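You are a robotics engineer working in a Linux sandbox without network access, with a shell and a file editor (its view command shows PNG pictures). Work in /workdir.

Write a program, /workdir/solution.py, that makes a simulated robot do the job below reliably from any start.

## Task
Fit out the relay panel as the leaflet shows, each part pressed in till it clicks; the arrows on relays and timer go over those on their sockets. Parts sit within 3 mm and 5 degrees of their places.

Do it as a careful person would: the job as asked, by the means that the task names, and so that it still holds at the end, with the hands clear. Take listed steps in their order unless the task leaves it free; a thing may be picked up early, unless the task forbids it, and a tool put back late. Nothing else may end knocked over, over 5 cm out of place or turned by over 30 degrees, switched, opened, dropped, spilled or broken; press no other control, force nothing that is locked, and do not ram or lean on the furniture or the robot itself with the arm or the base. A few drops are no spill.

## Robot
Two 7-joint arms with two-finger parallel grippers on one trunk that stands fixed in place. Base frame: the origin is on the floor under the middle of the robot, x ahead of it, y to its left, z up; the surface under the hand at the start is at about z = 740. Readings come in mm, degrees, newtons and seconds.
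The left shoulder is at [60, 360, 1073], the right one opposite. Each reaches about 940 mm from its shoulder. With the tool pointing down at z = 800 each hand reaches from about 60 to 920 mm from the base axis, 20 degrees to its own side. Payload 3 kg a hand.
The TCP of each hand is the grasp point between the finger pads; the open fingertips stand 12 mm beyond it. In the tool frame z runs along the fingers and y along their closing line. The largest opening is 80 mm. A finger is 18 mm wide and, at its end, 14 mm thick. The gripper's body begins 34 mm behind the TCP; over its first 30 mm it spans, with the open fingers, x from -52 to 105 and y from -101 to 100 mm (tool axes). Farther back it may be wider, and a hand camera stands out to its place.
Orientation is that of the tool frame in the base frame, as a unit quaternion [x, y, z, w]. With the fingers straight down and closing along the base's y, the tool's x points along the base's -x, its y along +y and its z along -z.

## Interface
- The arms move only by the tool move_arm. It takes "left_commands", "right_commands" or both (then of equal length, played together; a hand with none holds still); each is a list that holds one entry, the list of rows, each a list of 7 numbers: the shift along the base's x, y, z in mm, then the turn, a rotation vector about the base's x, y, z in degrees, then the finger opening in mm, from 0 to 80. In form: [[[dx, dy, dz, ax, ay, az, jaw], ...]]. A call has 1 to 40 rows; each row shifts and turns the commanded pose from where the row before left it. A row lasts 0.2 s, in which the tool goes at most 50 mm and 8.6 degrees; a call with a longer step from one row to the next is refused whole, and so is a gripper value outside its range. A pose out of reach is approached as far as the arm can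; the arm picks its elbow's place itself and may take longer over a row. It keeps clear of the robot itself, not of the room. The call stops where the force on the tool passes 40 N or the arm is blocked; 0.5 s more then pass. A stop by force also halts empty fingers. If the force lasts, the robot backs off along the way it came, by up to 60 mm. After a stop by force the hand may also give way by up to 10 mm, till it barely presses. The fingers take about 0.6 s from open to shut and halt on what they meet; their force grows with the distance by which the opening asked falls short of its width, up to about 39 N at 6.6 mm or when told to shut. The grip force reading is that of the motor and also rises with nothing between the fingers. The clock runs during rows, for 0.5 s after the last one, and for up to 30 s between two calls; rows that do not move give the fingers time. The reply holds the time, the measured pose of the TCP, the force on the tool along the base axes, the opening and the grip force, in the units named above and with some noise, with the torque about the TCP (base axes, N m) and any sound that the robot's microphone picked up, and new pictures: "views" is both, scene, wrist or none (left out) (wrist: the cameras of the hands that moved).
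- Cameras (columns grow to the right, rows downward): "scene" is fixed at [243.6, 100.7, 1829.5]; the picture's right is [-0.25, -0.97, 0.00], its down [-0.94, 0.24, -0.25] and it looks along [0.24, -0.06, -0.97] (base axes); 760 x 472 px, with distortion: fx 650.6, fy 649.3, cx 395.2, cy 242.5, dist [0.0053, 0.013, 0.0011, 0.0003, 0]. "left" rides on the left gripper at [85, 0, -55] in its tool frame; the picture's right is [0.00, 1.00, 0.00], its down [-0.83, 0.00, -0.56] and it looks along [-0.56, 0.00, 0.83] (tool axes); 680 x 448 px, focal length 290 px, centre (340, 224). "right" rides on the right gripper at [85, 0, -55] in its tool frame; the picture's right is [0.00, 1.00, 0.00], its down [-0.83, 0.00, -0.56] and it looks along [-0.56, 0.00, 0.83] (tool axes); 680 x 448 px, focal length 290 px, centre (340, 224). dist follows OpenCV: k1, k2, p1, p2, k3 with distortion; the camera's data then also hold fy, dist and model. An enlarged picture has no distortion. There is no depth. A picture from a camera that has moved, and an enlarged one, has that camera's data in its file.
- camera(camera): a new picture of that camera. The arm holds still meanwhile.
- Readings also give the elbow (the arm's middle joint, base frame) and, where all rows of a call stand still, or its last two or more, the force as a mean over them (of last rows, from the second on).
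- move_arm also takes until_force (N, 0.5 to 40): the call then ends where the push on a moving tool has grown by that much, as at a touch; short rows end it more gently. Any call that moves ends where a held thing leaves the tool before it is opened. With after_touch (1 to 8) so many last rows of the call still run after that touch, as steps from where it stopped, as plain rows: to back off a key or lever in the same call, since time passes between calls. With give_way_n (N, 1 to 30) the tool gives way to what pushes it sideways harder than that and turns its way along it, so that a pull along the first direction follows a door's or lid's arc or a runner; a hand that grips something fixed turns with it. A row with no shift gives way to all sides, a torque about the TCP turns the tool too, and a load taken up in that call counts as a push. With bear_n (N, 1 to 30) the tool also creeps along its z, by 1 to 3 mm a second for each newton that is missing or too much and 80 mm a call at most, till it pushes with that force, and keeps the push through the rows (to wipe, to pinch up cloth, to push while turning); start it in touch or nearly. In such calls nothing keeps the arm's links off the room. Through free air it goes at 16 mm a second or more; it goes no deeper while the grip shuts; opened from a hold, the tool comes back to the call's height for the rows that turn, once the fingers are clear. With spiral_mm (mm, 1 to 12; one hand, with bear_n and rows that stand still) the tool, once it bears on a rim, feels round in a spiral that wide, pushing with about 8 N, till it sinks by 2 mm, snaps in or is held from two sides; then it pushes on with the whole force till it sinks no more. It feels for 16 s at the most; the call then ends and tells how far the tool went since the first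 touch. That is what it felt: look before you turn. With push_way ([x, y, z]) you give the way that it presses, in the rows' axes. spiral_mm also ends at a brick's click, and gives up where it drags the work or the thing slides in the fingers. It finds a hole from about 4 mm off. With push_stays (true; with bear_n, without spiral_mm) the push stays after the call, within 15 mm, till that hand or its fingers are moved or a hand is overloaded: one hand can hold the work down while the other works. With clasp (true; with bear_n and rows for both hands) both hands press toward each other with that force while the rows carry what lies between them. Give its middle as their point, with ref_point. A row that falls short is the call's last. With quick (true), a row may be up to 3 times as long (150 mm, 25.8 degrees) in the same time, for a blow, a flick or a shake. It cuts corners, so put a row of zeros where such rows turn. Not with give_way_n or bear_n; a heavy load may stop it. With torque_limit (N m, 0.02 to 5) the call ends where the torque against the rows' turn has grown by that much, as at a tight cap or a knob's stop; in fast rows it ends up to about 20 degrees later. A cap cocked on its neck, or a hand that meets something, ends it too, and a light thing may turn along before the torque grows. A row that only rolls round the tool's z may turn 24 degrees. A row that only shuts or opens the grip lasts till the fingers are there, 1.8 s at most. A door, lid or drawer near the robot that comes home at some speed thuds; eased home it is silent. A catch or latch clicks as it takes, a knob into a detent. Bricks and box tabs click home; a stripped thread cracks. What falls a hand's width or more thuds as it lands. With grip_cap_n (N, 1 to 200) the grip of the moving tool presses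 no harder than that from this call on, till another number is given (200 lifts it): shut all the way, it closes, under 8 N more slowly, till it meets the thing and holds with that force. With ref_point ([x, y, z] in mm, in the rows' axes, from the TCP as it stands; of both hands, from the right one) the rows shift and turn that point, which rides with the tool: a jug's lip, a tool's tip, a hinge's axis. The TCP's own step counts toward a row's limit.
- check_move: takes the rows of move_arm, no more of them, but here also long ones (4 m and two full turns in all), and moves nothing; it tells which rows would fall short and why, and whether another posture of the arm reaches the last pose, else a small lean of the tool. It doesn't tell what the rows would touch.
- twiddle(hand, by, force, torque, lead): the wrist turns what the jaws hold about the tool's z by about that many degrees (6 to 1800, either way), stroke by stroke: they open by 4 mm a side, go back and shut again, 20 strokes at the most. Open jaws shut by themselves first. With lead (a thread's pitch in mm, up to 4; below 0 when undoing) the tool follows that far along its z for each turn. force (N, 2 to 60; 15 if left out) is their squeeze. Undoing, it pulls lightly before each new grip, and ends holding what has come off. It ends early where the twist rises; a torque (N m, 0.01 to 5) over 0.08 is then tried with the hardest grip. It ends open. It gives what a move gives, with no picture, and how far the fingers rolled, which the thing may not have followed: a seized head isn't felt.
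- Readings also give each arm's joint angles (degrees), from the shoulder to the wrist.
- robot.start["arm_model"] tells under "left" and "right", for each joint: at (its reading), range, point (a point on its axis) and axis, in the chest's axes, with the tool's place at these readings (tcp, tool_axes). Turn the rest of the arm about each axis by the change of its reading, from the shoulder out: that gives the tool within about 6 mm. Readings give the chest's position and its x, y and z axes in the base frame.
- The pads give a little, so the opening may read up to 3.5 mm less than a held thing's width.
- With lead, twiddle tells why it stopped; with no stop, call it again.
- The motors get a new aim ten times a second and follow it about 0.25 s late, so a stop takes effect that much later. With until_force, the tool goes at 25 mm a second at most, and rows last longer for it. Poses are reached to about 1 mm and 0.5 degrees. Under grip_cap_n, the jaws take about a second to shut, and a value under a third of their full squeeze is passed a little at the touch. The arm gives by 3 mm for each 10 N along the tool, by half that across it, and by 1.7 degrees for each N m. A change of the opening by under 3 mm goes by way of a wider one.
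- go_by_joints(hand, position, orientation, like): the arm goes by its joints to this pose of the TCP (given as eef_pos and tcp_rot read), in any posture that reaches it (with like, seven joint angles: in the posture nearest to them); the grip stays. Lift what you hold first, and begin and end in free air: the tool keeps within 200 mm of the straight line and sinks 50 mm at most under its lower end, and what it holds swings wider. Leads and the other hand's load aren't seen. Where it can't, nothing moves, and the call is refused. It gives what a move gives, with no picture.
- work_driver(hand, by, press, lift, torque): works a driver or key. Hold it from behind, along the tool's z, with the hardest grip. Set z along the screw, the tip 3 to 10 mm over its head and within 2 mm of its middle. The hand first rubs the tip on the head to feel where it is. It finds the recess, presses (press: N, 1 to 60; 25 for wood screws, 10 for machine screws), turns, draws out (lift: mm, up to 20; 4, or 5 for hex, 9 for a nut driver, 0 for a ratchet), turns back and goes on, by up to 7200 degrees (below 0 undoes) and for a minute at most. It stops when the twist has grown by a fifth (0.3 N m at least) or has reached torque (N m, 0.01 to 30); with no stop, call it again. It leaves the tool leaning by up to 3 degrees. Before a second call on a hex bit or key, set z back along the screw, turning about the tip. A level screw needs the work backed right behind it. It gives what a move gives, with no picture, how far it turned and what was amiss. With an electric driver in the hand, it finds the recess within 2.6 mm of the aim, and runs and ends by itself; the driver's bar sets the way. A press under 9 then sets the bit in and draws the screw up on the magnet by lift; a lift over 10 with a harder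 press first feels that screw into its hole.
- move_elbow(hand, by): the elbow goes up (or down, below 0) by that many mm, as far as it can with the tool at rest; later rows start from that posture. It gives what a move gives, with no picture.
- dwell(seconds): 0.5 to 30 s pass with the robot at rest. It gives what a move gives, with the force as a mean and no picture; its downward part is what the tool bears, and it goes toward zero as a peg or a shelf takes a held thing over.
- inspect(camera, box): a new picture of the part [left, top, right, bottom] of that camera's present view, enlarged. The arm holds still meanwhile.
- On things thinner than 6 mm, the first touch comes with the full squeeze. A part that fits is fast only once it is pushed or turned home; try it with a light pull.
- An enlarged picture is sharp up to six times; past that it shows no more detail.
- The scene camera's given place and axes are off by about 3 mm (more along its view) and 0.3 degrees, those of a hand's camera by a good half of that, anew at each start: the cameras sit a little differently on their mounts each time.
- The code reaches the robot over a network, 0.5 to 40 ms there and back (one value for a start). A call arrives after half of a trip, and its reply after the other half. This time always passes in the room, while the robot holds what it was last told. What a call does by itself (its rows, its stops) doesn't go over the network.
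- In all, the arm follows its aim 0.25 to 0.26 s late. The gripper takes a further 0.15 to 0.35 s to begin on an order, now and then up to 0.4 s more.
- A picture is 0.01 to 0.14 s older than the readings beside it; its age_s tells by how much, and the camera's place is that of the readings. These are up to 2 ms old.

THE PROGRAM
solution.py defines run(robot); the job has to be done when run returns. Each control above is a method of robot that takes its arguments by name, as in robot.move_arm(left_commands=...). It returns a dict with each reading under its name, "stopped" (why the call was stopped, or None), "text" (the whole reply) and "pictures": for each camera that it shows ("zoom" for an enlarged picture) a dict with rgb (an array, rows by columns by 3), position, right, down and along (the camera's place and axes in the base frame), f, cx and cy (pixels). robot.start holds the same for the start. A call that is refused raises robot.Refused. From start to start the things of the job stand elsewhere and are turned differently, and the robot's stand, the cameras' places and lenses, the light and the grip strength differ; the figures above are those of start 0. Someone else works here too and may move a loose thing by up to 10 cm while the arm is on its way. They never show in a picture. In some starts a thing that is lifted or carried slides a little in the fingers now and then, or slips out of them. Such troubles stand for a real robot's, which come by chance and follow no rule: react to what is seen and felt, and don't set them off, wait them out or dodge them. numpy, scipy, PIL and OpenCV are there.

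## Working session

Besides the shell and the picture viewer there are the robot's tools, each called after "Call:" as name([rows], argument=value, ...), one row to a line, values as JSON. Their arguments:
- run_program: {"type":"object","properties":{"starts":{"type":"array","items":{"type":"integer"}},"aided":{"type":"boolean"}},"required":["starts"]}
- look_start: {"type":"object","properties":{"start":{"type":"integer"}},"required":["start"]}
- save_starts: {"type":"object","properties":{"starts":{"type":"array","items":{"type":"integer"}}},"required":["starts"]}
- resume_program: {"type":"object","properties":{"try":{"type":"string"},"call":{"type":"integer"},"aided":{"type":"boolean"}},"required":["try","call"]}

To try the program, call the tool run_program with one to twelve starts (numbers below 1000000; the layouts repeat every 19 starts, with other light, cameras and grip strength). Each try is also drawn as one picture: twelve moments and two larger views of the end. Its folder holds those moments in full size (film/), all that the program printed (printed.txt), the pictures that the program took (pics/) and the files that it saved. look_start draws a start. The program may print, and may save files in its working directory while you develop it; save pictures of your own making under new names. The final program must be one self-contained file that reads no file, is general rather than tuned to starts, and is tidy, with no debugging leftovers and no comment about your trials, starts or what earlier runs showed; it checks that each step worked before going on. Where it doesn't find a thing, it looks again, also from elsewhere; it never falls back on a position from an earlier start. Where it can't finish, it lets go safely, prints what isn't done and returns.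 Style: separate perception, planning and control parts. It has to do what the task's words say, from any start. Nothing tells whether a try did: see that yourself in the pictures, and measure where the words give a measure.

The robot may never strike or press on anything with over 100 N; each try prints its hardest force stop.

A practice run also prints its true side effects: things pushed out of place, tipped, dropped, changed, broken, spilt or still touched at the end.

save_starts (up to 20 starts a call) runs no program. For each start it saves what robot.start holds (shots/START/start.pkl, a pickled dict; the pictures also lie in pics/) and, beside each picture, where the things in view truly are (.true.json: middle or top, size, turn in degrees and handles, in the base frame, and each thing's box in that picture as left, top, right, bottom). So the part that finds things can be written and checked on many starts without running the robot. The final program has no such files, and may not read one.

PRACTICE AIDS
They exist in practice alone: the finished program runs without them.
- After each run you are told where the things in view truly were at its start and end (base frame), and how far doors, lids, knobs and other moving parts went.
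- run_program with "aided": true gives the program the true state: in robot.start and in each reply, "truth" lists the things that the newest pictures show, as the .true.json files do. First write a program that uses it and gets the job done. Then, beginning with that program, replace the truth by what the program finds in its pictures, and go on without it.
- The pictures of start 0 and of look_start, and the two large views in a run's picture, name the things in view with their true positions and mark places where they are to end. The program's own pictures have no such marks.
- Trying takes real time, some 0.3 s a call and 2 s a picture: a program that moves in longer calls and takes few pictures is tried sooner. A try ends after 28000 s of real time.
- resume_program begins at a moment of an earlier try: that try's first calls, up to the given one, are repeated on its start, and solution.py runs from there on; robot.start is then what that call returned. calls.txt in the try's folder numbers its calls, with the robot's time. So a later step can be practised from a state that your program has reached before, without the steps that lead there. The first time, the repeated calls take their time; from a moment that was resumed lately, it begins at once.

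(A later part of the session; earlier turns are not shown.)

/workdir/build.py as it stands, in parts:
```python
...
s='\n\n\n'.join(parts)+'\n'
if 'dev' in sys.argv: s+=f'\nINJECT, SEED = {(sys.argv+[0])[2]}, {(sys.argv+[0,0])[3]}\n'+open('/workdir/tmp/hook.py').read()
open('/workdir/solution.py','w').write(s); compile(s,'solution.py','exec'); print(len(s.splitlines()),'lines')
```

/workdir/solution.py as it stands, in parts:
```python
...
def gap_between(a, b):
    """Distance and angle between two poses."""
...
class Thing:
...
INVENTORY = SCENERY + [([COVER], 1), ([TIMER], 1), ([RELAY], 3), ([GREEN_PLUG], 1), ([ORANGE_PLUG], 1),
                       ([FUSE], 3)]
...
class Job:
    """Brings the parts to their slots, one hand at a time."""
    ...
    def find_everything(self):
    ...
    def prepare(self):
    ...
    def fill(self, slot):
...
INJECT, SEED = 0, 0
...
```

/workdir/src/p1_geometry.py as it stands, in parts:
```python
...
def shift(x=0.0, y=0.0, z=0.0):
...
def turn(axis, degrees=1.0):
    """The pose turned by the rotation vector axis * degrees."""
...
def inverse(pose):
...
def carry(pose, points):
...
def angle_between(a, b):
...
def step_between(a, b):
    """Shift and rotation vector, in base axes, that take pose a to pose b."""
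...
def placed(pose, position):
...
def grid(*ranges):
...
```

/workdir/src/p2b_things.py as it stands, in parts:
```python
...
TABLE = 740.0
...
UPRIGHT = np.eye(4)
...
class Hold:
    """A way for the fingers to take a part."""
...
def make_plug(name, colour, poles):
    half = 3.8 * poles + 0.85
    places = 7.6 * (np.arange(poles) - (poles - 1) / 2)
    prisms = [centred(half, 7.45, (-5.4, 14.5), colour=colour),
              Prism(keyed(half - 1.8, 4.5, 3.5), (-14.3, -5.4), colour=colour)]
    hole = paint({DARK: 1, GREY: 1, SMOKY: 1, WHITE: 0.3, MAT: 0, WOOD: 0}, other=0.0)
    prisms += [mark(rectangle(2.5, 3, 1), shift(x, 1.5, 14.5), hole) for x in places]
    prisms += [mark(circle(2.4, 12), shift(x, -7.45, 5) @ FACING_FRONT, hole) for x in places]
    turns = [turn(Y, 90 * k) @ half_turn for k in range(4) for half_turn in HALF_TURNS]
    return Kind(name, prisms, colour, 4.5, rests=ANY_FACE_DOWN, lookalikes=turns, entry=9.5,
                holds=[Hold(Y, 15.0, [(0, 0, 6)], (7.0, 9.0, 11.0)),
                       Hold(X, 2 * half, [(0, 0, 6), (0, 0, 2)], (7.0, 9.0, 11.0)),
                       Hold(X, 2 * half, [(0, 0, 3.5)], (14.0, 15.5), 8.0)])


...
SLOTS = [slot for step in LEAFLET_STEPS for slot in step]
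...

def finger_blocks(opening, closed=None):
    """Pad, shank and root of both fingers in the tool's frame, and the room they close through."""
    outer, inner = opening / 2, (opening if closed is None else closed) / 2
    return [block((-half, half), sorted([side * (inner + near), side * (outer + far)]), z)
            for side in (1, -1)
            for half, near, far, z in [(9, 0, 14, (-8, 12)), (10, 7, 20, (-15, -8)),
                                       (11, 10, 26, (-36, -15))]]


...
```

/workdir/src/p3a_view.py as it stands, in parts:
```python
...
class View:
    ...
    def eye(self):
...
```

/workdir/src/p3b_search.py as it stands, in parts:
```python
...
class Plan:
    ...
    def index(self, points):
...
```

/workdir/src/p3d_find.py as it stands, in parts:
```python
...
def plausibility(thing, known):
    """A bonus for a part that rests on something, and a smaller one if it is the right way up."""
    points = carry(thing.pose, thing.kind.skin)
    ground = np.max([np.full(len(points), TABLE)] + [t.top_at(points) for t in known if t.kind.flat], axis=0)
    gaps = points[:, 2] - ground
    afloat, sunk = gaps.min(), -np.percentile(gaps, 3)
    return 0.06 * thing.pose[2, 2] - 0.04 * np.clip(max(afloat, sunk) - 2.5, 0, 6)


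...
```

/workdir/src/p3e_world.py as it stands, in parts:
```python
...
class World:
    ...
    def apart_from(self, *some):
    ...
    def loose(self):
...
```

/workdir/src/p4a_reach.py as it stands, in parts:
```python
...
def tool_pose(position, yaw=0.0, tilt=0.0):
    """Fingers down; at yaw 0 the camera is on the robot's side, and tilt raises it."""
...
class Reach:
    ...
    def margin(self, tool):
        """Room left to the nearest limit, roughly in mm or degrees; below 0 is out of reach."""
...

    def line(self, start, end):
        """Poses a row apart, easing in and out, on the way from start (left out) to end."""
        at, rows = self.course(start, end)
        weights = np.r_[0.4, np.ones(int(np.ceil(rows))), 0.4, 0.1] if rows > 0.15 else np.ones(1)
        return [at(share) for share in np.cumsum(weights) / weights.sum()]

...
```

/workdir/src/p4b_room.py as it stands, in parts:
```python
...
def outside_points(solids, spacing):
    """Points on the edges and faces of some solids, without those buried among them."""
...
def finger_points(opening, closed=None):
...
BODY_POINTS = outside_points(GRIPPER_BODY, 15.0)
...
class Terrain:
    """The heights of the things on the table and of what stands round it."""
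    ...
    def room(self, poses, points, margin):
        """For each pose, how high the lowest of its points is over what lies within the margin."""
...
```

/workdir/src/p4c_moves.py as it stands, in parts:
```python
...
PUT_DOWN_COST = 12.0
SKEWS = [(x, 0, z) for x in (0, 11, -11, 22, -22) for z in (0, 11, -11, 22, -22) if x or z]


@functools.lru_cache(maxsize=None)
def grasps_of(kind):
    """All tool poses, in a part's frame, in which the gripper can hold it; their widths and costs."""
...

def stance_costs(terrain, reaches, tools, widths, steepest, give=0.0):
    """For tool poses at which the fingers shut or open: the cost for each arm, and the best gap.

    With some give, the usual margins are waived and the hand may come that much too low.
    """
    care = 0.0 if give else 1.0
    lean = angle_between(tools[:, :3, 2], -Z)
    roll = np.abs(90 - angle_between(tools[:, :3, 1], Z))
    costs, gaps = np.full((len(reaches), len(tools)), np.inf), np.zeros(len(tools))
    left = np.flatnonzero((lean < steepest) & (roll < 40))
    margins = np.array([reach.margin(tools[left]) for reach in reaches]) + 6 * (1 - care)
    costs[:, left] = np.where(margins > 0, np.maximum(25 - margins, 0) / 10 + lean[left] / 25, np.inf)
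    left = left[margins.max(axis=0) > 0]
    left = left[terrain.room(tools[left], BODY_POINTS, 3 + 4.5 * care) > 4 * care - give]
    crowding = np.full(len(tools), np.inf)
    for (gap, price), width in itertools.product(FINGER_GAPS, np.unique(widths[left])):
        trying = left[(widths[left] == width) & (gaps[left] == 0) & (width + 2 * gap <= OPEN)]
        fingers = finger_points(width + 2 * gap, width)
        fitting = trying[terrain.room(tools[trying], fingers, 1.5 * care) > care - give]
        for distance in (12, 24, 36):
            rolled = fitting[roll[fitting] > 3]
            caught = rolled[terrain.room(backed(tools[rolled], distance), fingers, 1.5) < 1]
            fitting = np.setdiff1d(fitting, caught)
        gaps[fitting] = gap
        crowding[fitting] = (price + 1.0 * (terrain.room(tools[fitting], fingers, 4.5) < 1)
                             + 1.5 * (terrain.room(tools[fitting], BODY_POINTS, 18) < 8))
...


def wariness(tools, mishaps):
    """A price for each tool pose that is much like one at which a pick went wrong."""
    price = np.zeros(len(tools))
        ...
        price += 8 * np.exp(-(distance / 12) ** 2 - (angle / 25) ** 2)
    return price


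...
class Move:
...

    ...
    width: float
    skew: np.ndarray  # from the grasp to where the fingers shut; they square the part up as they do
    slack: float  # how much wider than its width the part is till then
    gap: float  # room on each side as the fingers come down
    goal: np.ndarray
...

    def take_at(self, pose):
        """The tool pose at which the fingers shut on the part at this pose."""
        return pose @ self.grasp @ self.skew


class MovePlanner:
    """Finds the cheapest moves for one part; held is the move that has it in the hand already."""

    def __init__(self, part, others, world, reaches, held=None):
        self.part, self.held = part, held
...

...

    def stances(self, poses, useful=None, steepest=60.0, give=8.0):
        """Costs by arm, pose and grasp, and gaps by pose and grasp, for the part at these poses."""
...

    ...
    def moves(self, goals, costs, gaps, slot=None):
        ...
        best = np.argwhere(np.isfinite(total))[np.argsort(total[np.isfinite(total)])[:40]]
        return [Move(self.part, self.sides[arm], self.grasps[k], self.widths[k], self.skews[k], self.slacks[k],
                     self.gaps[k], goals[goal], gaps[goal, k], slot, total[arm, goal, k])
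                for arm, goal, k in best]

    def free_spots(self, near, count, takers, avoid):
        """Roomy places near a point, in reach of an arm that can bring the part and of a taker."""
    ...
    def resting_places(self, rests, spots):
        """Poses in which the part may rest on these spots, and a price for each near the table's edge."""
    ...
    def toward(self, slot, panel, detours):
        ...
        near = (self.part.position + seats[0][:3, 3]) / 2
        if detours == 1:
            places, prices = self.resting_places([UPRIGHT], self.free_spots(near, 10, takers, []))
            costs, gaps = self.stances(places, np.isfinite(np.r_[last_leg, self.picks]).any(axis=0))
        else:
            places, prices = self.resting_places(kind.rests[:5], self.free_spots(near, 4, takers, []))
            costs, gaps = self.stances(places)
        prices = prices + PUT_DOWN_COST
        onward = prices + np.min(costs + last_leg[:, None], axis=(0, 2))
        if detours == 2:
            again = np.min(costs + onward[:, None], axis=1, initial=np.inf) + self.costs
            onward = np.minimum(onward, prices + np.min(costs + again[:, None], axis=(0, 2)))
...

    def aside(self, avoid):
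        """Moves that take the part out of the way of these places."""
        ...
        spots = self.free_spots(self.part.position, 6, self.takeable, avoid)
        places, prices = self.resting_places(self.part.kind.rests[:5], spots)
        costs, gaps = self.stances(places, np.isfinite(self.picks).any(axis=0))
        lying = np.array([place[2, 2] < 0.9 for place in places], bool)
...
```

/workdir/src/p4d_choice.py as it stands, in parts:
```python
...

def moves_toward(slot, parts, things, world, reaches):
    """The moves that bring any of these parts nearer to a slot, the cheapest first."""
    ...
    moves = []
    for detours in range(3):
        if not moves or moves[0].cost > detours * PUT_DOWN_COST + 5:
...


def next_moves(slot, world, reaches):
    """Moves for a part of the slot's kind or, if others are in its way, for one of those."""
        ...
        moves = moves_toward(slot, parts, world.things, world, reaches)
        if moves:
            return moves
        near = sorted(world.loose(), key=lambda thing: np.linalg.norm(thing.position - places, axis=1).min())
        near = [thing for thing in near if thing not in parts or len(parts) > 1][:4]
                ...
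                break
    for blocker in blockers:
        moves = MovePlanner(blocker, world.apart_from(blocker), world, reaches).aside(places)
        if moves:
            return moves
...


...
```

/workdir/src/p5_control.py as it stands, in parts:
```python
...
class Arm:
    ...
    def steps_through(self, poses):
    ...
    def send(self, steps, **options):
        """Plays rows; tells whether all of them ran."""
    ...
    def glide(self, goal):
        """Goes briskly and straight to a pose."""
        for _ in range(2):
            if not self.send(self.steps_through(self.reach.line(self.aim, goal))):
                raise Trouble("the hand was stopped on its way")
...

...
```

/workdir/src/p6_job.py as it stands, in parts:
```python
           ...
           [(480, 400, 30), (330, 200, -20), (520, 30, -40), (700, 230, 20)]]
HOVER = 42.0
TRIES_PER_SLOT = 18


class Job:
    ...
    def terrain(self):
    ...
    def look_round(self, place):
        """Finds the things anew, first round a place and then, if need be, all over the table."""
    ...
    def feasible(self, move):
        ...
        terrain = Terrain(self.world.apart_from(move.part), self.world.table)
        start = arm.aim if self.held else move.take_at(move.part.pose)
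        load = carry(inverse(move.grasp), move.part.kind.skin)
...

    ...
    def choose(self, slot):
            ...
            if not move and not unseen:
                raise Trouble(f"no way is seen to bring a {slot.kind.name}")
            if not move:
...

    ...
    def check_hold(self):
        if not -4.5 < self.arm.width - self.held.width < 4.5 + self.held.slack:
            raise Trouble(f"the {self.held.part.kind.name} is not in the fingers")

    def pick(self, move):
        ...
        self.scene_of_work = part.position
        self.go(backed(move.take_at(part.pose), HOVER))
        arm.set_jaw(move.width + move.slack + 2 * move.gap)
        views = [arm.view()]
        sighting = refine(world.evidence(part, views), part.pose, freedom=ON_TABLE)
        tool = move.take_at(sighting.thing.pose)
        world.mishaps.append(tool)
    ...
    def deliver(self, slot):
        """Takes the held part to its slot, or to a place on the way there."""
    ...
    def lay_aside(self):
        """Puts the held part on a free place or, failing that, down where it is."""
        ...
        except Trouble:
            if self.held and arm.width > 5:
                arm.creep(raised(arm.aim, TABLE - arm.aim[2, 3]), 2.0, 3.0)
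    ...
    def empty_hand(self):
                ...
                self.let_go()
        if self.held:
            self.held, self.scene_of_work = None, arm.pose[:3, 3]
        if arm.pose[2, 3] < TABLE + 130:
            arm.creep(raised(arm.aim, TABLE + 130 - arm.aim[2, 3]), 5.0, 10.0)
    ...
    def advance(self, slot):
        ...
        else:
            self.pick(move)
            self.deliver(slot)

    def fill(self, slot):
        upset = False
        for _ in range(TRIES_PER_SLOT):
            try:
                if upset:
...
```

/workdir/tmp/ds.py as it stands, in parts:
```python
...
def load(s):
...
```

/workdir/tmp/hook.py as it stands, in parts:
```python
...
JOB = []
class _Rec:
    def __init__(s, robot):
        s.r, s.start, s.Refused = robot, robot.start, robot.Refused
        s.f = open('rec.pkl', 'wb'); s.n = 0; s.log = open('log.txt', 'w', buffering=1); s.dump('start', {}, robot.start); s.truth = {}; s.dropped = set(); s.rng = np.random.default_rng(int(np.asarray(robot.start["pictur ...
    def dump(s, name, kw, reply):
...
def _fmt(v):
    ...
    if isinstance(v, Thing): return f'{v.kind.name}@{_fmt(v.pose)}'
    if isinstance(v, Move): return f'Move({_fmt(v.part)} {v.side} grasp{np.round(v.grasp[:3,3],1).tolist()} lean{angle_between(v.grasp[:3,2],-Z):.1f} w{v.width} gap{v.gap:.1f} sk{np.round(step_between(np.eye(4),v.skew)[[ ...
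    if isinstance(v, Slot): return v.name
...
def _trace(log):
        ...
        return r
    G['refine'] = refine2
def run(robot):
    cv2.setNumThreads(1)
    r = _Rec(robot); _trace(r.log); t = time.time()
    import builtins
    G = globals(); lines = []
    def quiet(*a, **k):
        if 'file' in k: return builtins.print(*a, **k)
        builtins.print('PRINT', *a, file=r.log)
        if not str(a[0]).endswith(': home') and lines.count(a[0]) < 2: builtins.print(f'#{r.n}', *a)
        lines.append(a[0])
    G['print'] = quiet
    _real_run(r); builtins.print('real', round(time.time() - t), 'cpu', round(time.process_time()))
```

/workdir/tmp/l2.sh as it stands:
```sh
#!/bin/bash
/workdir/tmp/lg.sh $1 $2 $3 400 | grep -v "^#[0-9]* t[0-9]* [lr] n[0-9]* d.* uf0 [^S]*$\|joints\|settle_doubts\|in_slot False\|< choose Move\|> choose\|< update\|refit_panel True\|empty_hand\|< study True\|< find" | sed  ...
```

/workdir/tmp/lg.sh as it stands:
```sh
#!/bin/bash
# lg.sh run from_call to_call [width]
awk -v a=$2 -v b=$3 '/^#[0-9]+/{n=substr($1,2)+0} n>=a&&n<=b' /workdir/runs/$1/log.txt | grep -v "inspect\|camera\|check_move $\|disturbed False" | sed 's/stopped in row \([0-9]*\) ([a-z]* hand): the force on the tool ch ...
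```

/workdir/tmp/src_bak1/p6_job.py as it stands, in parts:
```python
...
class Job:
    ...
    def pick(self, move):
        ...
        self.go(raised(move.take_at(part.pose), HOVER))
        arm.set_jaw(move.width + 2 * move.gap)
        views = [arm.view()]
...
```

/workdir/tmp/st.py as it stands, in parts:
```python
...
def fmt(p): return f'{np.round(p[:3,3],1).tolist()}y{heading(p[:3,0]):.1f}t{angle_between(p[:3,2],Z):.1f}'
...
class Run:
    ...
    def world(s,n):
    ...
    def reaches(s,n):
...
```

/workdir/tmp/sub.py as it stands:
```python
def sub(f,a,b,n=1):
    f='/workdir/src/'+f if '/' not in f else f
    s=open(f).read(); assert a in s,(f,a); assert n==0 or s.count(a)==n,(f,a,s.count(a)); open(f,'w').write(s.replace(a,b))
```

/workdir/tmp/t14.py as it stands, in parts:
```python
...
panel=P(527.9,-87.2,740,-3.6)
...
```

```bash
cd /workdir; cat tmp/t14.py | head -40; cat > tmp/e1.py <<'E'
exec(open('/workdir/tmp/sub.py').read())
f='p4c_moves.py'
s=open('/workdir/src/'+f).read()
a=s.index('@functools.lru_cache(maxsize=None)\ndef skewed_grasps'); b=s.index('def stance_costs')
s=s[:a]+'''def pinches_of(part, terrain):
    """The same for squeezing whatever sticks out of a part that lies so that no grasp fits."""
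    points, found = carry(part.pose, outside_points(part.kind.bulk, 3.0)), []
    for yaw, tilt, roll, slide in grid(range(0, 360, 15), (0, -20, 20), (0, -18, 18), (0, -7, 7)):
        tool = tool_pose(part.position, yaw, tilt) @ turn(X, roll) @ shift(x=slide)
        x, y, z = carry(inverse(tool), points).T
        y, z = y[np.abs(x) < 10], z[np.abs(x) < 10]
        askew = angle_between(np.r_[part.pose[:3, :3].T, -part.pose[:3, :3].T], tool[:3, 1]).min()
        for depth in (22, 15, 10, 6):
            between = y[z < z.min() + depth + 1.5]
            pose = tool @ shift(y=(between.min() + between.max()) / 2, z=z.min() + depth - FINGERTIP)
            width = 2 * np.ceil(np.ptp(between) / 2)
            if terrain.room(pose, finger_points(width, 0), 1.5)[0] > 1:
                found.append((inverse(part.pose) @ pose, width, askew / 5 + 60 / depth + abs(slide) / 4))
                break
    return [np.array(values) for values in zip(*found)] or [np.zeros((0, 4, 4)), np.zeros(0), np.zeros(0)]


'''+s[b:]
open('/workdir/src/'+f,'w').write(s)
sub(f,'''SKEWS = [(x, 0, z) for x in (0, 11, -11, 22, -22) for z in (0, 11, -11, 22, -22) if x or z]
''','')
sub(f,'''    skew: np.ndarray  # from the grasp to where the fingers shut; they square the part up as they do
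    slack: float  # how much wider than its width the part is till then
''','''    pinch: bool  # the part may turn any way as the fingers shut
''')
sub(f,'''
    def take_at(self, pose):
        """The tool pose at which the fingers shut on the part at this pose."""
        return pose @ self.grasp @ self.skew
''','')
s=open('/workdir/src/'+f).read()
a=s.index('    def __init__(self, part, others, world'); b=s.index('    def stances(')
s=s[:a]+'''    def __init__(self, part, others, world, reaches, held=None, pinch=False):
        self.part, self.held, self.pinch = part, held, held.pinch if held else pinch
        self.sides, self.reaches = list(reaches), list(reaches.values())
        self.terrain = Terrain(others, world.table)
        self.grasps, self.widths, self.costs = pinches_of(part, self.terrain) if pinch else grasps_of(part.kind)
        if held:
            self.grasps, self.widths = np.r_[[held.grasp], self.grasps], np.r_[held.width, self.widths]
            self.costs, self.gaps = np.r_[0.0, self.costs], np.zeros(len(self.grasps))
            self.picks = np.full((len(reaches), len(self.grasps)), np.inf)
            self.picks[self.sides.index(held.side), 0] = 0.0
        else:
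            tools = part.pose @ self.grasps
            stances, self.gaps = stance_costs(self.terrain, self.reaches, tools, self.widths, 60.0)
            self.picks = stances + self.costs + wariness(tools, world.mishaps)  # by arm and grasp
        self.takeable = np.isfinite(self.picks).any(axis=1)

'''+s[b:]
open('/workdir/src/'+f,'w').write(s)
sub(f,'''self.widths[k], self.skews[k], self.slacks[k],
                     self.gaps[k], goals''','''self.widths[k], self.pinch,
                     self.gaps[k], goals''')
sub(f,'''    return price
''','''    return np.where(price < 20, price, np.inf)
''')
sub(f,'''        if detours == 1:
            places, prices = self.resting_places([UPRIGHT], self.free_spots(near, 10, takers, []))
            costs, gaps = self.stances(places, np.isfinite(np.r_[last_leg, self.picks]).any(axis=0))
        else:
            places, prices = self.resting_places(kind.rests[:5], self.free_spots(near, 4, takers, []))
            costs, gaps = self.stances(places)
''','''        rests, count = [(kind.rests[:1], 10), (kind.rests[:5], 4), (kind.rests, 14)][detours - 1]
        places, prices = self.resting_places(rests, self.free_spots(near, count, takers, []))
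        useful = np.isfinite(np.r_[last_leg, self.picks]).any(axis=0) if detours == 1 else None
        costs, gaps = self.stances(places, useful)
''')
sub(f,"        if detours == 2:\n            again","        for _ in range(detours - 1):\n            again")
sub(f,'''        places, prices = self.resting_places(self.part.kind.rests[:5], spots)
''','''        rests = [placed(self.part.pose, np.zeros(3))] if self.pinch else self.part.kind.rests
        places, prices = self.resting_places(rests, spots)
''')
sub('p2b_things.py','''                       Hold(X, 2 * half, [(0, 0, 3.5)], (14.0, 15.5), 8.0)])''','''                       Hold(X, 2 * half, [(0, 0, 3.5)], (14.0, 15.5), 8.0),
                       Hold(Z, 28.8, [(0, 0, 0), (7, 0, 0), (-7, 0, 0)], (7.0, 10.0), 7.0)])''')
sub('p2b_things.py','''def finger_blocks(''','''FINGERTIP = 12.0  # beyond the TCP


def finger_blocks(''')
sub('p2b_things.py','(9, 0, 14, (-8, 12))','(9, 0, 14, (-8, FINGERTIP))')
f='p4d_choice.py'
sub(f,'''        if moves:
            return moves
        near''','''        moves = moves or moves_toward(slot, parts, world.things, world, reaches, [3])
        if moves:
            return moves
        near''')
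sub(f,"def moves_toward(slot, parts, things, world, reaches):","def moves_toward(slot, parts, things, world, reaches, put_downs=(0, 1, 2)):")
sub(f,"for detours in range(3):","for detours in put_downs:")
sub(f,'''    for blocker in blockers:
        moves = MovePlanner(blocker, world.apart_from(blocker), world, reaches).aside(places)
''','''    for part, pinch in [(part, False) for part in blockers] + [(part, True) for part in blockers + parts]:
        moves = MovePlanner(part, world.apart_from(part), world, reaches, pinch=pinch).aside(places)
''')
f='p6_job.py'
sub(f,"move.take_at(move.part.pose)","move.part.pose @ move.grasp")
sub(f,"move.take_at(part.pose)","part.pose @ move.grasp")
sub(f,"move.take_at(sighting.thing.pose)","sighting.thing.pose @ move.grasp")
sub(f,"move.width + move.slack + 2 * move.gap","move.width + 2 * move.gap")
sub(f,'''        if not -4.5 < self.arm.width - self.held.width < 4.5 + self.held.slack:
''','''        width = self.arm.width
        if not (width > EMPTY if self.held.pinch else abs(width - self.held.width) < 4.5):
''')
sub(f,"arm.width > 5","arm.width > EMPTY",2)
sub(f,"HOVER = 42.0\n","HOVER = 42.0\nEMPTY = 5.0  # shut fingers that are no farther apart hold nothing\n")
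sub(f,'''            self.pick(move)
            self.deliver(slot)
''','''            self.pick(move)
            if move.pinch:
                self.lay_aside()
                self.look_round(self.scene_of_work)
            else:
                self.deliver(slot)
''')
sub(f,'''        if self.held:
            self.held, self.scene''','''        if self.held:
            print(f"The {self.held.part.kind.name} is out of the fingers.")
            self.held, self.scene''')
sub(f,'f"no way is seen to bring a {slot.kind.name}"','f"no way is seen to bring the {slot.kind.name}"')
sub('p3d_find.py',"    return 0.06 * thing.pose[2, 2] - 0.04 * np.clip(max(afloat, sunk) - 2.5, 0, 6)","    misfit = np.clip(max(afloat, sunk) - 2.5, 0, 6) + 2 * max(TABLE - 5 - points[:, 2].min(), 0)\n    return 0.06 * thing.pose[2, 2] - 0.04 * misfit")
f='p4a_reach.py'
sub(f,'''    def line(self, start, end):''','''    def line(self, start, end, slowness=1.0):''')
sub(f,"np.ones(int(np.ceil(rows))), 0.4","np.ones(int(np.ceil(slowness * rows))), 0.4")
f='p5_control.py'
sub(f,'''        """Goes briskly and straight to a pose."""
        for _ in range(2):
            if not self.send(self.steps_through(self.reach.line(self.aim, goal))):''','''        """Goes straight to a pose: briskly with empty fingers, gently with a part in them."""
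        for _ in range(2):
            poses = self.reach.line(self.aim, goal, 1.0 if self.jaw else 2.0)
            if not self.send(self.steps_through(poses)):''')
sub('/workdir/tmp/hook.py',"sk{np.round(step_between(np.eye(4),v.skew)[[3,5]]).astype(int).tolist() if v.slack else 0}","{\"PINCH\" * v.pinch}")
E
python3 tmp/e1.py; cat > tmp/t17.py <<'E'
exec(open('/workdir/tmp/st.py').read())
import time
for run,n,slot in [('018_start18',703,SLOTS[6]),('018_start12',1122,SLOTS[9]),('018_start16',896,SLOTS[8])]:
    r=Run(run); w=r.world(n); R=r.reaches(n); t=time.time()
    M=next_moves(slot,w,R); print(run,len(M),round(time.time()-t))
    for m in M[:3]:
        T=inverse(w.panel.pose)@m.part.pose@m.grasp
        print('  ',m.part.kind.name,m.side,m.pinch,m.width,m.gap,round(m.cost,1),fmt(m.goal),'tool',np.round(T[:3,3],1),np.round(T[:3,1],2),np.round(T[:3,2],2))
E
OMP_NUM_THREADS=1 python3 tmp/t17.py
```

```text
exec(open('/workdir/tmp/t12.py').read().rsplit('if __name__',1)[0])
S,tone=shots('015_start20'); C=calib(S,tone)
by={s['i']:s for s in S}
def P(x,y,z,yaw): return shift(x,y,z)@turn(Z,yaw)
panel=P(527.9,-87.2,740,-3.6)
known=[Thing(PANEL,panel)]+[Thing(s.kind,panel@s.seat) for s in SLOTS[:5]]
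cases=[]
for ids in [(364,366,368),(394,396,398),(424,426,428),(450,452,454),(480,482,484),(509,511,513),(526,528,530),(556,558,560),(588,590,592)]:
    V=[]
    for i in ids:
        s=by[i]; v=View(s['p'],80,tone[s['h']],C[s['h']][0]); v.rgb=s['p']['rgb']; V.append(v)
    t=min([t for t in by[ids[-1]]['T'] if t['name']=='amber relay'],key=lambda t:np.linalg.norm(np.array(t['centre'])-[565,-68,790]))
    cases.append((ids,V,t))
if __name__=='__main__':
  for ids,V,t in cases:
    t0=time.time(); s=examine(Evidence(RELAY,V,known),np.array([565,-72,782.]),120); p=s.thing.pose
    print(ids,t['centre'],t['yaw'],t['tilt'],'->',p[:3,3].round(1),round(heading(p[:3,0])),round(angle_between(p[:3,2],Z)),round(s.colours,2),round(s.edges,2),f'{time.time()-t0:.1f}s')
018_start18 40 76
   relay left False 34.0 8.0 33.4 [636.0, 225.0, 767.0]y-135.0t90.0 tool [ -98.7 -100.3   21.7] [ 1.   -0.05 -0.  ] [ 0.04  0.71 -0.71]
   relay left False 34.0 8.0 33.4 [573.0, 225.0, 767.0]y-135.0t90.0 tool [ -98.7 -100.3   21.7] [ 1.   -0.05 -0.  ] [ 0.04  0.71 -0.71]
   relay left False 34.0 8.0 33.8 [573.0, 225.0, 767.0]y-165.0t90.0 tool [-98.6 -96.6  30.8] [ 1.   -0.05 -0.  ] [ 0.04  0.83 -0.56]
018_start12 0 3
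018_start16 40 5
   green plug right True 32.0 8.0 30.2 [699.0, -234.0, 753.4]y175.3t117.5 tool [117.3 -12.   35.2] [-0.69 -0.67  0.29] [-0.44  0.07 -0.89]
   green plug right True 32.0 8.0 30.2 [726.0, -288.0, 753.4]y115.3t117.5 tool [117.3 -12.   35.2] [-0.69 -0.67  0.29] [-0.44  0.07 -0.89]
   green plug right True 32.0 8.0 30.2 [726.0, -288.0, 753.4]y145.3t117.5 tool [117.3 -12.   35.2] [-0.69 -0.67  0.29] [-0.44  0.07 -0.89]
```

```bash
cd /workdir; cat > tmp/t18.py <<'E'
exec(open('/workdir/tmp/st.py').read())
r=Run('018_start12'); n=1122; w=r.world(n); R=r.reaches(n); p=w.loose()[0]
T=Terrain(w.apart_from(p),w.table)
g,W,c=pinches_of(p,T); print(len(g))
tools=p.pose@g
for t,wd,cc in zip(tools,W,c):
    L=inverse(w.panel.pose)@t
    print(np.round(L[:3,3],1),np.round(L[:3,1],2),np.round(L[:3,2],2),wd,round(cc),'body',T.room(t,BODY_POINTS,7.5).round(1),'fing',[T.room(t,finger_points(wd+2*gp,wd),1.5).round(1)[0] for gp in (2,3,5)],[round(float(x.margin(t))) for x in R.values()])
E
OMP_NUM_THREADS=1 python3 tmp/t18.py | head -50
```

```text
8
[100.8  -1.9  28.2] [-0.95  0.03  0.31] [-0.31  0.01 -0.95] 28.0 12 body [-5.7] fing [np.float64(0.9), np.float64(0.6), np.float64(0.0)] [49, 9]
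[104.4   1.8  28.9] [ 0.81 -0.5  -0.31] [-0.26  0.16 -0.95] 28.0 16 body [-6.5] fing [np.float64(0.9), np.float64(-2.6), np.float64(-21.5)] [37, -20]
[101.1  -3.1  28.6] [ 0.91 -0.27 -0.31] [-0.3   0.09 -0.95] 28.0 12 body [-7.5] fing [np.float64(-22.6), np.float64(-22.9), np.float64(-51.1)] [47, -6]
[102.9   3.7  28.3] [ 0.91 -0.27 -0.31] [-0.3   0.09 -0.95] 28.0 14 body [-7.1] fing [np.float64(-23.0), np.float64(-22.7), np.float64(-51.4)] [46, -5]
[100.8  -1.9  28.2] [ 0.95 -0.03 -0.31] [-0.31  0.01 -0.95] 28.0 12 body [-5.7] fing [np.float64(0.9), np.float64(0.6), np.float64(0.0)] [55, 1]
[104.4   1.8  28.9] [-0.81  0.5   0.31] [-0.26  0.16 -0.95] 28.0 16 body [-6.5] fing [np.float64(0.9), np.float64(-2.6), np.float64(-21.5)] [55, -20]
[101.1  -3.1  28.6] [-0.91  0.27  0.31] [-0.3   0.09 -0.95] 28.0 12 body [-7.5] fing [np.float64(-22.6), np.float64(-22.9), np.float64(-51.1)] [54, -6]
[102.9   3.7  28.3] [-0.91  0.27  0.31] [-0.3   0.09 -0.95] 28.0 14 body [-7.1] fing [np.float64(-23.0), np.float64(-22.7), np.float64(-51.4)] [55, -5]
```

```bash
cd /workdir; python3 - <<'E'
exec(open('/workdir/tmp/sub.py').read())
sub('p4c_moves.py',"grid(range(0, 360, 15), (0, -20, 20), (0, -18, 18), (0, -7, 7)):","grid(range(0, 360, 15), range(-36, 37, 12), (-18, 0, 18), range(-12, 13, 6)):")
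E
OMP_NUM_THREADS=1 python3 tmp/t18.py | head -30 | cut -c1-150; sed -i 's/(.018_start18.,703,SLOTS\[6\]),//' tmp/t17.py;  OMP_NUM_THREADS=1 python3 tmp/t17.py
```

```text
26
[101.6   6.9  29.5] [-0.95 -0.04  0.3 ] [-0.3   0.21 -0.93] 26.0 16 body [-10.2] fing [np.float64(-49.5), np.float64(-49.7), np.float64(-49.2)] [32, -
[100.8  -1.9  28.2] [-0.95  0.03  0.31] [-0.31  0.01 -0.95] 28.0 12 body [-5.7] fing [np.float64(0.9), np.float64(0.6), np.float64(0.0)] [49, 9]
[100.9  -4.6  29.8] [-0.95  0.09  0.3 ] [-0.31 -0.19 -0.93] 28.0 13 body [-9.2] fing [np.float64(-13.0), np.float64(-12.7), np.float64(-12.1)] [57, 42
[106.1 -10.2  29.6] [-0.75 -0.61  0.25] [-0.54  0.34 -0.77] 28.0 19 body [-6.2] fing [np.float64(1.0), np.float64(0.7), np.float64(-45.9)] [-14, -62]
[103.9   0.9  28.9] [ 0.81 -0.5  -0.31] [-0.26  0.16 -0.95] 28.0 16 body [-6.5] fing [np.float64(-5.5), np.float64(-22.1), np.float64(-21.5)] [37, -20
[106.3   6.5  28.2] [ 0.81 -0.5  -0.31] [-0.26  0.16 -0.95] 26.0 18 body [-2.6] fing [np.float64(1.2), np.float64(-23.1), np.float64(-23.0)] [36, -19]
[104.4   3.8  30.4] [ 0.84 -0.44 -0.3 ] [-0.16  0.33 -0.93] 28.0 17 body [-15.1] fing [np.float64(1.7), np.float64(-21.5), np.float64(-21.9)] [57, -39
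[102.7   0.7  31.3] [ 0.88 -0.39 -0.28] [-0.06  0.49 -0.87] 28.0 16 body [-23.4] fing [np.float64(-18.6), np.float64(-18.3), np.float64(-49.8)] [48, -
[101.1  -3.1  28.6] [ 0.91 -0.27 -0.31] [-0.3   0.09 -0.95] 28.0 12 body [-7.5] fing [np.float64(-22.6), np.float64(-22.9), np.float64(-51.1)] [47, -6
[102.6   2.7  28.3] [ 0.91 -0.27 -0.31] [-0.3   0.09 -0.95] 28.0 14 body [-7.1] fing [np.float64(-23.0), np.float64(-22.7), np.float64(-51.4)] [46, -5
[103.9   8.6  28. ] [ 0.91 -0.27 -0.31] [-0.3   0.09 -0.95] 26.0 15 body [-7.4] fing [np.float64(-23.6), np.float64(-23.2), np.float64(-52.0)] [46, -4
[101.8  -0.6  30.1] [ 0.93 -0.21 -0.3 ] [-0.24  0.28 -0.93] 26.0 13 body [-12.8] fing [np.float64(1.7), np.float64(1.4), np.float64(-48.0)] [55, -41]
[102.9   5.6  29.9] [ 0.93 -0.21 -0.3 ] [-0.24  0.28 -0.93] 26.0 15 body [-13.1] fing [np.float64(-21.1), np.float64(-20.8), np.float64(-50.1)] [56, -
[100.9  -4.6  29.8] [ 0.95 -0.09 -0.3 ] [-0.31 -0.19 -0.93] 28.0 13 body [-9.2] fing [np.float64(-13.0), np.float64(-12.7), np.float64(-12.1)] [44, -1
[100.8  -1.9  28.2] [ 0.95 -0.03 -0.31] [-0.31  0.01 -0.95] 28.0 12 body [-5.7] fing [np.float64(0.9), np.float64(0.6), np.float64(0.0)] [55, 1]
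[101.6   6.9  29.5] [ 0.95  0.04 -0.3 ] [-0.3   0.21 -0.93] 26.0 16 body [-10.2] fing [np.float64(-49.5), np.float64(-49.7), np.float64(-49.2)] [54, -
[106.1 -10.2  29.6] [ 0.75  0.61 -0.25] [-0.54  0.34 -0.77] 28.0 19 body [-3.9] fing [np.float64(1.0), np.float64(0.7), np.float64(-45.9)] [40, -62]
[102.7   0.7  31.3] [-0.88  0.39  0.28] [-0.06  0.49 -0.87] 28.0 16 body [-23.4] fing [np.float64(-18.6), np.float64(-18.3), np.float64(-49.8)] [40, -
[104.4   3.8  30.4] [-0.84  0.44  0.3 ] [-0.16  0.33 -0.93] 28.0 17 body [-15.1] fing [np.float64(1.7), np.float64(-21.5), np.float64(-21.9)] [48, -39
[106.3   6.5  28.2] [-0.81  0.5   0.31] [-0.26  0.16 -0.95] 26.0 18 body [-2.6] fing [np.float64(1.2), np.float64(-23.1), np.float64(-23.0)] [55, -19]
[103.9   0.9  28.9] [-0.81  0.5   0.31] [-0.26  0.16 -0.95] 28.0 16 body [-6.5] fing [np.float64(-5.5), np.float64(-22.1), np.float64(-21.5)] [55, -20
[102.9   5.6  29.9] [-0.93  0.21  0.3 ] [-0.24  0.28 -0.93] 26.0 15 body [-13.1] fing [np.float64(-21.1), np.float64(-20.8), np.float64(-50.1)] [40, -
[101.8  -0.6  30.1] [-0.93  0.21  0.3 ] [-0.24  0.28 -0.93] 26.0 13 body [-12.8] fing [np.float64(1.7), np.float64(1.4), np.float64(-48.0)] [39, -41]
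[103.9   8.6  28. ] [-0.91  0.27  0.31] [-0.3   0.09 -0.95] 26.0 15 body [-7.4] fing [np.float64(-23.6), np.float64(-23.2), np.float64(-52.0)] [55, -4
[102.6   2.7  28.3] [-0.91  0.27  0.31] [-0.3   0.09 -0.95] 28.0 14 body [-7.1] fing [np.float64(-23.0), np.float64(-22.7), np.float64(-51.4)] [55, -5
[101.1  -3.1  28.6] [-0.91  0.27  0.31] [-0.3   0.09 -0.95] 28.0 12 body [-7.5] fing [np.float64(-22.6), np.float64(-22.9), np.float64(-51.1)] [54, -6
018_start12 0 6
018_start16 40 10
   green plug right True 36.0 8.0 26.3 [699.0, -234.0, 753.4]y145.3t117.5 tool [110.1  -7.9  38.5] [0.38 0.93 0.  ] [-0.54  0.22 -0.81]
   green plug right True 36.0 8.0 26.3 [726.0, -351.0, 753.4]y175.3t117.5 tool [110.1  -7.9  38.5] [0.38 0.93 0.  ] [-0.54  0.22 -0.81]
   green plug right True 36.0 8.0 26.3 [726.0, -351.0, 753.4]y145.3t117.5 tool [110.1  -7.9  38.5] [0.38 0.93 0.  ] [-0.54  0.22 -0.81]
```

```bash
cd /workdir; python3 - <<'E'
exec(open('/workdir/tmp/sub.py').read())
f='/workdir/src/p4c_moves.py'; s=open(f).read()
a=s.index('def pinches_of'); b=s.index('def stance_costs')
s=s[:a]+'''def pinches_of(part, terrain):
    """The same for squeezing whatever sticks out of a part that lies so that no grasp fits."""
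    points, found = carry(part.pose, outside_points(part.kind.bulk, 3.0)), []
    axes = np.r_[part.pose[:3, :3].T, -part.pose[:3, :3].T]
    for yaw, tilt, roll in grid(range(0, 360, 15), range(-36, 37, 12), range(-26, 27, 13)):
        tool = tool_pose(part.position, yaw, tilt) @ turn(X, roll)
        x, y, z = carry(inverse(tool), points).T
        askew = angle_between(axes, tool[:3, 1]).min()
        for slide, depth in itertools.product((-10, -5, 0, 5, 10), (6, 10, 15, 22)):
            tip = z[np.abs(x - slide) < 10].min() + depth
            between = y[(np.abs(x - slide) < 10) & (z < tip + 1.5)]
            found.append((tool @ shift(slide, (between.min() + between.max()) / 2, tip - FINGERTIP),
                          2 * np.ceil(np.ptp(between) / 2), askew / 5 + 60 / depth + abs(slide) / 4))
    tools, widths, costs = (np.array(values) for values in zip(*found))
    usable = terrain.room(tools, BODY_POINTS, 4.5) > 2
    for width in np.unique(widths):
        some = usable & (widths == width)
        usable[some] = terrain.room(tools[some], finger_points(width + 4, 0), 1.5) > 0
    best = np.flatnonzero(usable)[np.argsort(costs[usable])[:600]]
    return inverse(part.pose) @ tools[best], widths[best], costs[best]


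'''+s[b:]
open(f,'w').write(s)
sub(f,'''            stances, self.gaps = stance_costs(self.terrain, self.reaches, tools, self.widths, 60.0)
            self.picks = stances + self.costs + wariness(tools, world.mishaps)  # by arm and grasp
''','''            for give in (0.0, 1.0) if pinch else (0.0,):
                stances, self.gaps = stance_costs(self.terrain, self.reaches, tools, self.widths, 60.0, give)
                self.picks = stances + self.costs + wariness(tools, world.mishaps)  # by arm and grasp
                if np.isfinite(self.picks).any():
                    break
''')
E
OMP_NUM_THREADS=1 python3 tmp/t17.py
```

```text
018_start12 11 3
   orange plug left True 22.0 3.0 37.9 [654.0, 288.0, 749.4]y112.8t89.0 tool [98.1 -9.1 32.3] [0.16 0.97 0.18] [-0.57  0.24 -0.79]
   orange plug left True 22.0 3.0 37.9 [717.0, 306.0, 749.4]y112.8t89.0 tool [98.1 -9.1 32.3] [0.16 0.97 0.18] [-0.57  0.24 -0.79]
   orange plug left True 22.0 3.0 37.9 [717.0, 306.0, 749.4]y82.8t89.0 tool [98.1 -9.1 32.3] [0.16 0.97 0.18] [-0.57  0.24 -0.79]
018_start16 40 12
   green plug right True 36.0 8.0 26.1 [726.0, -351.0, 753.4]y-4.7t117.5 tool [111.2  -8.7  38.6] [0.38 0.93 0.  ] [-0.54  0.22 -0.81]
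   green plug right True 36.0 8.0 26.1 [699.0, -234.0, 753.4]y145.3t117.5 tool [111.2  -8.7  38.6] [0.38 0.93 0.  ] [-0.54  0.22 -0.81]
   green plug right True 36.0 8.0 26.1 [726.0, -288.0, 753.4]y145.3t117.5 tool [111.2  -8.7  38.6] [0.38 0.93 0.  ] [-0.54  0.22 -0.81]
```

```bash
cd /workdir; cat > build.py <<'E'
import glob,sys,pickle,base64
parts=[open(f).read().rstrip('\n') for f in sorted(glob.glob('/workdir/src/p*.py'))]
s='\n\n\n'.join(parts)+'\n'
a=sys.argv+[0,0,0,0,0]
if 'dev' in sys.argv:
    s+=f'\nINJECT, SEED = {a[2]}, {a[3]}\n'+open('/workdir/tmp/hook.py').read()
    if a[4]:
        f=open(f'/workdir/runs/{a[4]}/states.pkl','rb'); S=[]
        while True:
            try: S.append(pickle.load(f))
            except Exception: break
        print([(k,st['n']) for k,st in S if abs(st['n']-int(a[5]))<60])
        st=[st for k,st in S if st['n']<=int(a[5])][-1]; print('state of call',st['n'])
        s+=f'\nimport base64\nST = pickle.loads(base64.b64decode({base64.b64encode(pickle.dumps(st))!r}))\n'+'''
def _prepare(job):
    K = {k.name: k for kinds, _ in INVENTORY for k in kinds}; w = job.world
    w.table = ST['table']; w.things = [Thing(K[k], p) for k, p in ST['things']]
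    w.seated = {sl: w.things[ST['seated'][sl.name]] for sl in SLOTS if sl.name in ST['seated']}
    job.reaches['right'].wall = w.table[:, 1].min()
    for h, arm in job.arms.items():
        arm.mount, arm.tone, arm.camera_offsets = ST['mounts'][h], ST['tones'][h], [ST['offsets'][h]] * 30
        arm.jaw = arm.width
        if gap_between(arm.pose, arm.rest)[0] > 20: job.arm = arm
    job.find_everything()
def _do(job):
    job.prepare()
    for slot in SLOTS:
        if slot not in job.world.seated: job.fill(slot)
Job.prepare, Job.do = _prepare, _do
'''
open('/workdir/solution.py','w').write(s); compile(s,'solution.py','exec'); print(len(s.splitlines()),'lines')
E
python3 - <<'E'
exec(open('/workdir/tmp/sub.py').read())
sub('/workdir/tmp/hook.py','''int(np.asarray(robot.start["pictures"]["scene"]["rgb"]).sum()) + SEED)''','''(int(np.asarray(robot.start["pictures"]["scene"]["rgb"]).sum()) if INJECT else 0) + SEED)''')
E
python3 build.py dev 0 0 018_start16 896; sed -n '890,900p' runs/018_start16/calls.txt | cut -c1-150; tmp/lg.sh 018_start16 890 900 150
```

```text
[('choose', 837), ('study', 838), ('pick', 853), ('look_round', 868), ('choose', 884), ('study', 885), ('look_round', 895), ('choose', 908), ('study', 908), ('look_round', 918), ('choose', 931), ('study', 931), ('look_round', 941), ('choose', 954), ('study', 954)]
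state of call 895
2356 lines
890 1462.0 s move_arm
891 1462.0 s inspect
892 1462.2 s check_move
893 1464.2 s move_arm
894 1464.2 s inspect
895 1473.2 s move_arm
896 1473.6 s check_move
897 1475.7 s move_arm
898 1475.7 s camera
899 1476.0 s check_move
900 1478.6 s move_arm
#890 t1462 r n8 d[70.6, -208.4, 0.0] uf0 -> [550.7, -309.3, 910.6] F[0.4, -0.2, -0.2] w80.0 
#893 t1464 r n6 d[12.1, 120.2, 0.0] uf0 -> [562.5, -188.9, 910.7] F[-0.1, -0.2, 0.6] w80.0 
< examine S(green plug@[523.7, -203.3, 760.6]y145.3t117.5 c0.94 e0.90)  [5.6s]
< study True  [15.2s]
! choose no way is seen to bring a green plug
PRINT green plug X1: no way is seen to bring a green plug
> empty_hand
#895 t1473 r n3 d[0.0, 0.0, 0.0] uf0 -> [562.5, -189.1, 910.8] F[0.0, 0.8, -0.1] w80.0 
> look_round [519.7, -204.4, 765.9]
#897 t1476 r n7 d[-86.3, 108.0, 74.0] uf0 -> [476.5, -81.3, 984.2] F[0.7, -0.4, -0.2] w80.0 
#900 t1479 r n9 d[83.4, -246.3, 0.0] uf0 -> [559.7, -328.4, 984.8] F[0.0, 0.1, 0.0] w80.0 
```

Call:
resume_program(try="018_start16", call=895, aided=true)

```text
start 16: the program ran to its end; ended at 3134 s after 1179 calls; force stops 0; side effects: none; picture: runs/020_start16/film.png
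truly, at the start (base frame, mm): relay panel middle [517.0, -99.0, 759.0], turned -83.0 degrees; cartridge fuse middle [673.0, 112.0, 747.0], turned 114.0 degrees; cartridge fuse middle [383.0, 69.0, 747.0], turned 119.0 degrees; cartridge fuse middle [444.0, 258.0, 757.0], turned 81.0 degrees; fuse cover middle [571.0, 286.0, 773.0], turned 69.0 degrees; amber relay middle [360.0, -292.0, 771.0], turned -46.0 degrees; amber relay middle [366.0, -438.0, 771.0], turned -160.0 degrees; amber relay middle [533.0, -293.0, 781.0], turned -34.0 degrees; blue timer middle [637.0, -335.0, 784.0], turned 65.0 degrees; green terminal plug middle [510.0, -519.0, 747.0], turned 16.0 degrees; orange terminal plug middle [548.0, -465.0, 764.0], turned -54.0 degrees; relay board middle [524.0, -390.0, 752.0], turned -90.0 degrees; fuse board middle [524.0, 170.0, 750.0], turned -90.0 degrees; relay panel leaflet middle [851.0, 11.0, 873.0], turned -89.0 degrees
truly, at the end (base frame, mm): relay panel middle [517.0, -99.0, 759.0], turned -83.0 degrees; cartridge fuse middle [538.0, 0.0, 773.0], turned 97.0 degrees; cartridge fuse middle [549.0, 59.0, 747.0], turned -173.0 degrees; cartridge fuse middle [506.0, -12.0, 776.0], turned 97.0 degrees; fuse cover middle [506.0, -3.0, 785.0], turned 97.0 degrees; amber relay middle [549.0, -84.0, 787.0], turned -83.0 degrees; amber relay middle [557.0, -148.0, 787.0], turned -83.0 degrees; amber relay middle [492.0, -157.0, 799.0], turned -172.0 degrees; blue timer middle [529.0, -206.0, 772.0], turned 42.0 degrees; green terminal plug middle [690.0, -234.0, 754.0], turned -120.0 degrees; orange terminal plug middle [549.0, -465.0, 764.0], turned -54.0 degrees
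#21 green plug X1: the green plug is not where it was
#159 green plug X1: the green plug does not click in
#232 green plug X1: the green plug does not click in
#274 green plug X1: things do not lie as they did
#1165 Given up: the green plug X1 could not be fitted
#1179 Not done: green plug X1, orange plug X2
real 1590 cpu 281
```

View /workdir/runs/020_start16/film.png

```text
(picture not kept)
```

```bash
cd /workdir; tmp/l2.sh 020_start16 0 240 170 | grep -v "check_move\|> study\|> look_round\|^#.*uf[1-9][^s]*$" | head -50
```

```text
> fill green plug X1
#1 REFUSED 80.2 is not a number from 0 to 80
#2 REFUSED 80.2 is not a number from 0 to 80
#3 REFUSED 80.2 is not a number from 0 to 80
#4 REFUSED 80.2 is not a number from 0 to 80
#5 REFUSED 80.2 is not a number from 0 to 80
#6 REFUSED 80.2 is not a number from 0 to 80
#7 REFUSED 80.2 is not a number from 0 to 80
#8 REFUSED 80.2 is not a number from 0 to 80
#9 REFUSED 80.2 is not a number from 0 to 80
#10 REFUSED 80.2 is not a number from 0 to 80
#11 REFUSED 80.2 is not a number from 0 to 80
< examine S(green plug@[522.0, -221.1, 769.9]y152.0t4.8 c-0.34 e0.38) 
< study False 
! choose the green plug is not where it was
PRINT green plug X1: the green plug is not where it was
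< examine S(green plug@[509.1, -382.1, 756.9]y-11.5t90.0 c0.89 e0.85) 
< examine S(green plug@[508.7, -381.8, 756.8]y-12.2t90.0 c0.91 e0.90) 
> pick Move(green plug@[508.7, -381.8, 756.8]y-12.2t90.0 right grasp[0.0, 10.2, 1.8] lean112.5 w32.1 gap8.0  rel8.0 -> [726.0, -360.0, 747.4]y0.0t90.0 None c34.3)
< hover S(green plug@[508.7, -381.2, 756.8]y-11.8t90.0 c0.65 e0.81)
< fit_in_hand S(green plug@[726.6, -359.5, 789.4]y-0.2t90.1 c0.60 e0.91)
< choose_for_held Move(green plug@[726.6, -359.5, 789.4]y-0.2t90.1 right grasp[0.0, 10.0, 2.7] lean112.5 w32.1 gap0.0  rel8.0 -> [726.0, -360.0, 747.4]y0.0t90.0 None c0.9
> put_down
#65 t1579 r n12 d[-0.1, -0.1, -6.9] uf2 -> [726.2, -362.8, 756.3] F[-0.1, -0.1, 1.1] w31.9 stopped in row 10 (right hand): the force on the tool changed by as much as was
> let_go
< examine S(green plug@[726.1, -360.8, 747.0]y0.6t90.0 c0.94 e0.92) 
> pick Move(green plug@[726.1, -360.8, 747.0]y0.6t90.0 right grasp[0.0, 9.1, 12.1] lean56.3 w32.1 gap8.0  rel8.0 -> [726.0, -288.0, 754.3]y180.0t0.0 None c19.1)
< hover S(green plug@[726.0, -360.0, 747.0]y0.9t90.0 c0.94 e0.85)
< fit_in_hand S(green plug@[726.1, -288.2, 795.5]y179.9t0.3 c0.42 e1.03)
< choose_for_held Move(green plug@[726.1, -288.2, 795.5]y179.9t0.3 right grasp[0.1, 7.7, 11.8] lean56.3 w32.1 gap0.0  rel8.0 -> [726.0, -288.0, 754.3]y180.0t0.0 None c2.3
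> put_down
> let_go
< examine S(green plug@[726.0, -287.9, 754.0]y-179.8t0.0 c0.92 e0.88) 
> pick Move(green plug@[726.0, -287.9, 754.0]y-179.8t0.0 right grasp[0.0, 0.0, 13.0] lean0.0 w15.0 gap8.0  rel8.0 -> [560.7, -209.8, 768.3]y-82.8t0.0 green plug X1 c2.1)
< hover S(green plug@[726.6, -287.5, 754.0]y-179.6t0.0 c0.88 e0.90)
< fit_in_hand S(green plug@[561.8, -210.1, 811.5]y-83.0t0.1 c0.88 e0.97)
< choose_for_held Move(green plug@[561.8, -210.1, 811.5]y-83.0t0.1 right grasp[0.1, 0.1, 12.8] lean0.0 w15.0 gap0.0  rel8.0 -> [560.8, -209.6, 768.3]y-82.9t0.0 green plug
> press_in
< press_in False 
< fit_in_hand S(green plug@[560.0, -209.6, 810.4]y-82.6t0.1 c0.89 e0.99)
< choose_for_held Move(green plug@[560.0, -209.6, 810.4]y-82.6t0.1 right grasp[0.2, 0.1, 12.9] lean0.0 w15.0 gap0.0  rel8.0 -> [560.7, -209.8, 768.3]y-82.7t0.0 green plug
> press_in
< press_in False 
< fit_in_hand S(green plug@[560.7, -209.6, 810.7]y-83.0t0.4 c0.88 e0.99)
< choose_for_held Move(green plug@[560.7, -209.6, 810.7]y-83.0t0.4 right grasp[0.1, 0.1, 12.8] lean0.0 w15.0 gap0.0  rel8.0 -> [560.8, -209.3, 768.3]y-82.8t0.0 green plug
> press_in
< press_in False 
PRINT green plug X1: the green plug does not click in
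< choose_for_held Move(green plug@[560.7, -209.6, 810.7]y-83.0t0.4 right grasp[0.1, 0.1, 12.8] lean0.0 w15.0 gap0.0  rel8.0 -> [681.0, -162.0, 754.3]y150.0t0.0 None c0.0)
> put_down
```

```bash
cd /workdir; python3 - <<'E'
exec(open('/workdir/tmp/sub.py').read())
sub('/workdir/tmp/hook.py','''    G['refine'] = refine2
''','''    G['refine'] = refine2
    _next, pinched, rng = G['next_moves'], {}, np.random.default_rng(int(time.time() * 1000) % 9999)
    def next2(slot, world, reaches):
        moves = _next(slot, world, reaches)
        if INJECT and moves and pinched.setdefault(slot, rng.random() < 0.12):
            part = moves[0].part; planner = MovePlanner(part, world.apart_from(part), world, reaches, pinch=True)
            planner.picks = planner.picks + 30 * rng.random(planner.picks.shape[1])
            if part in JOB[0].studied: pinched[slot] = False
            return planner.aside([world.panel.position]) or moves
        return moves
    G['next_moves'] = next2
''')
E
python3 build.py dev -0.4 1
```

```text
2347 lines
```

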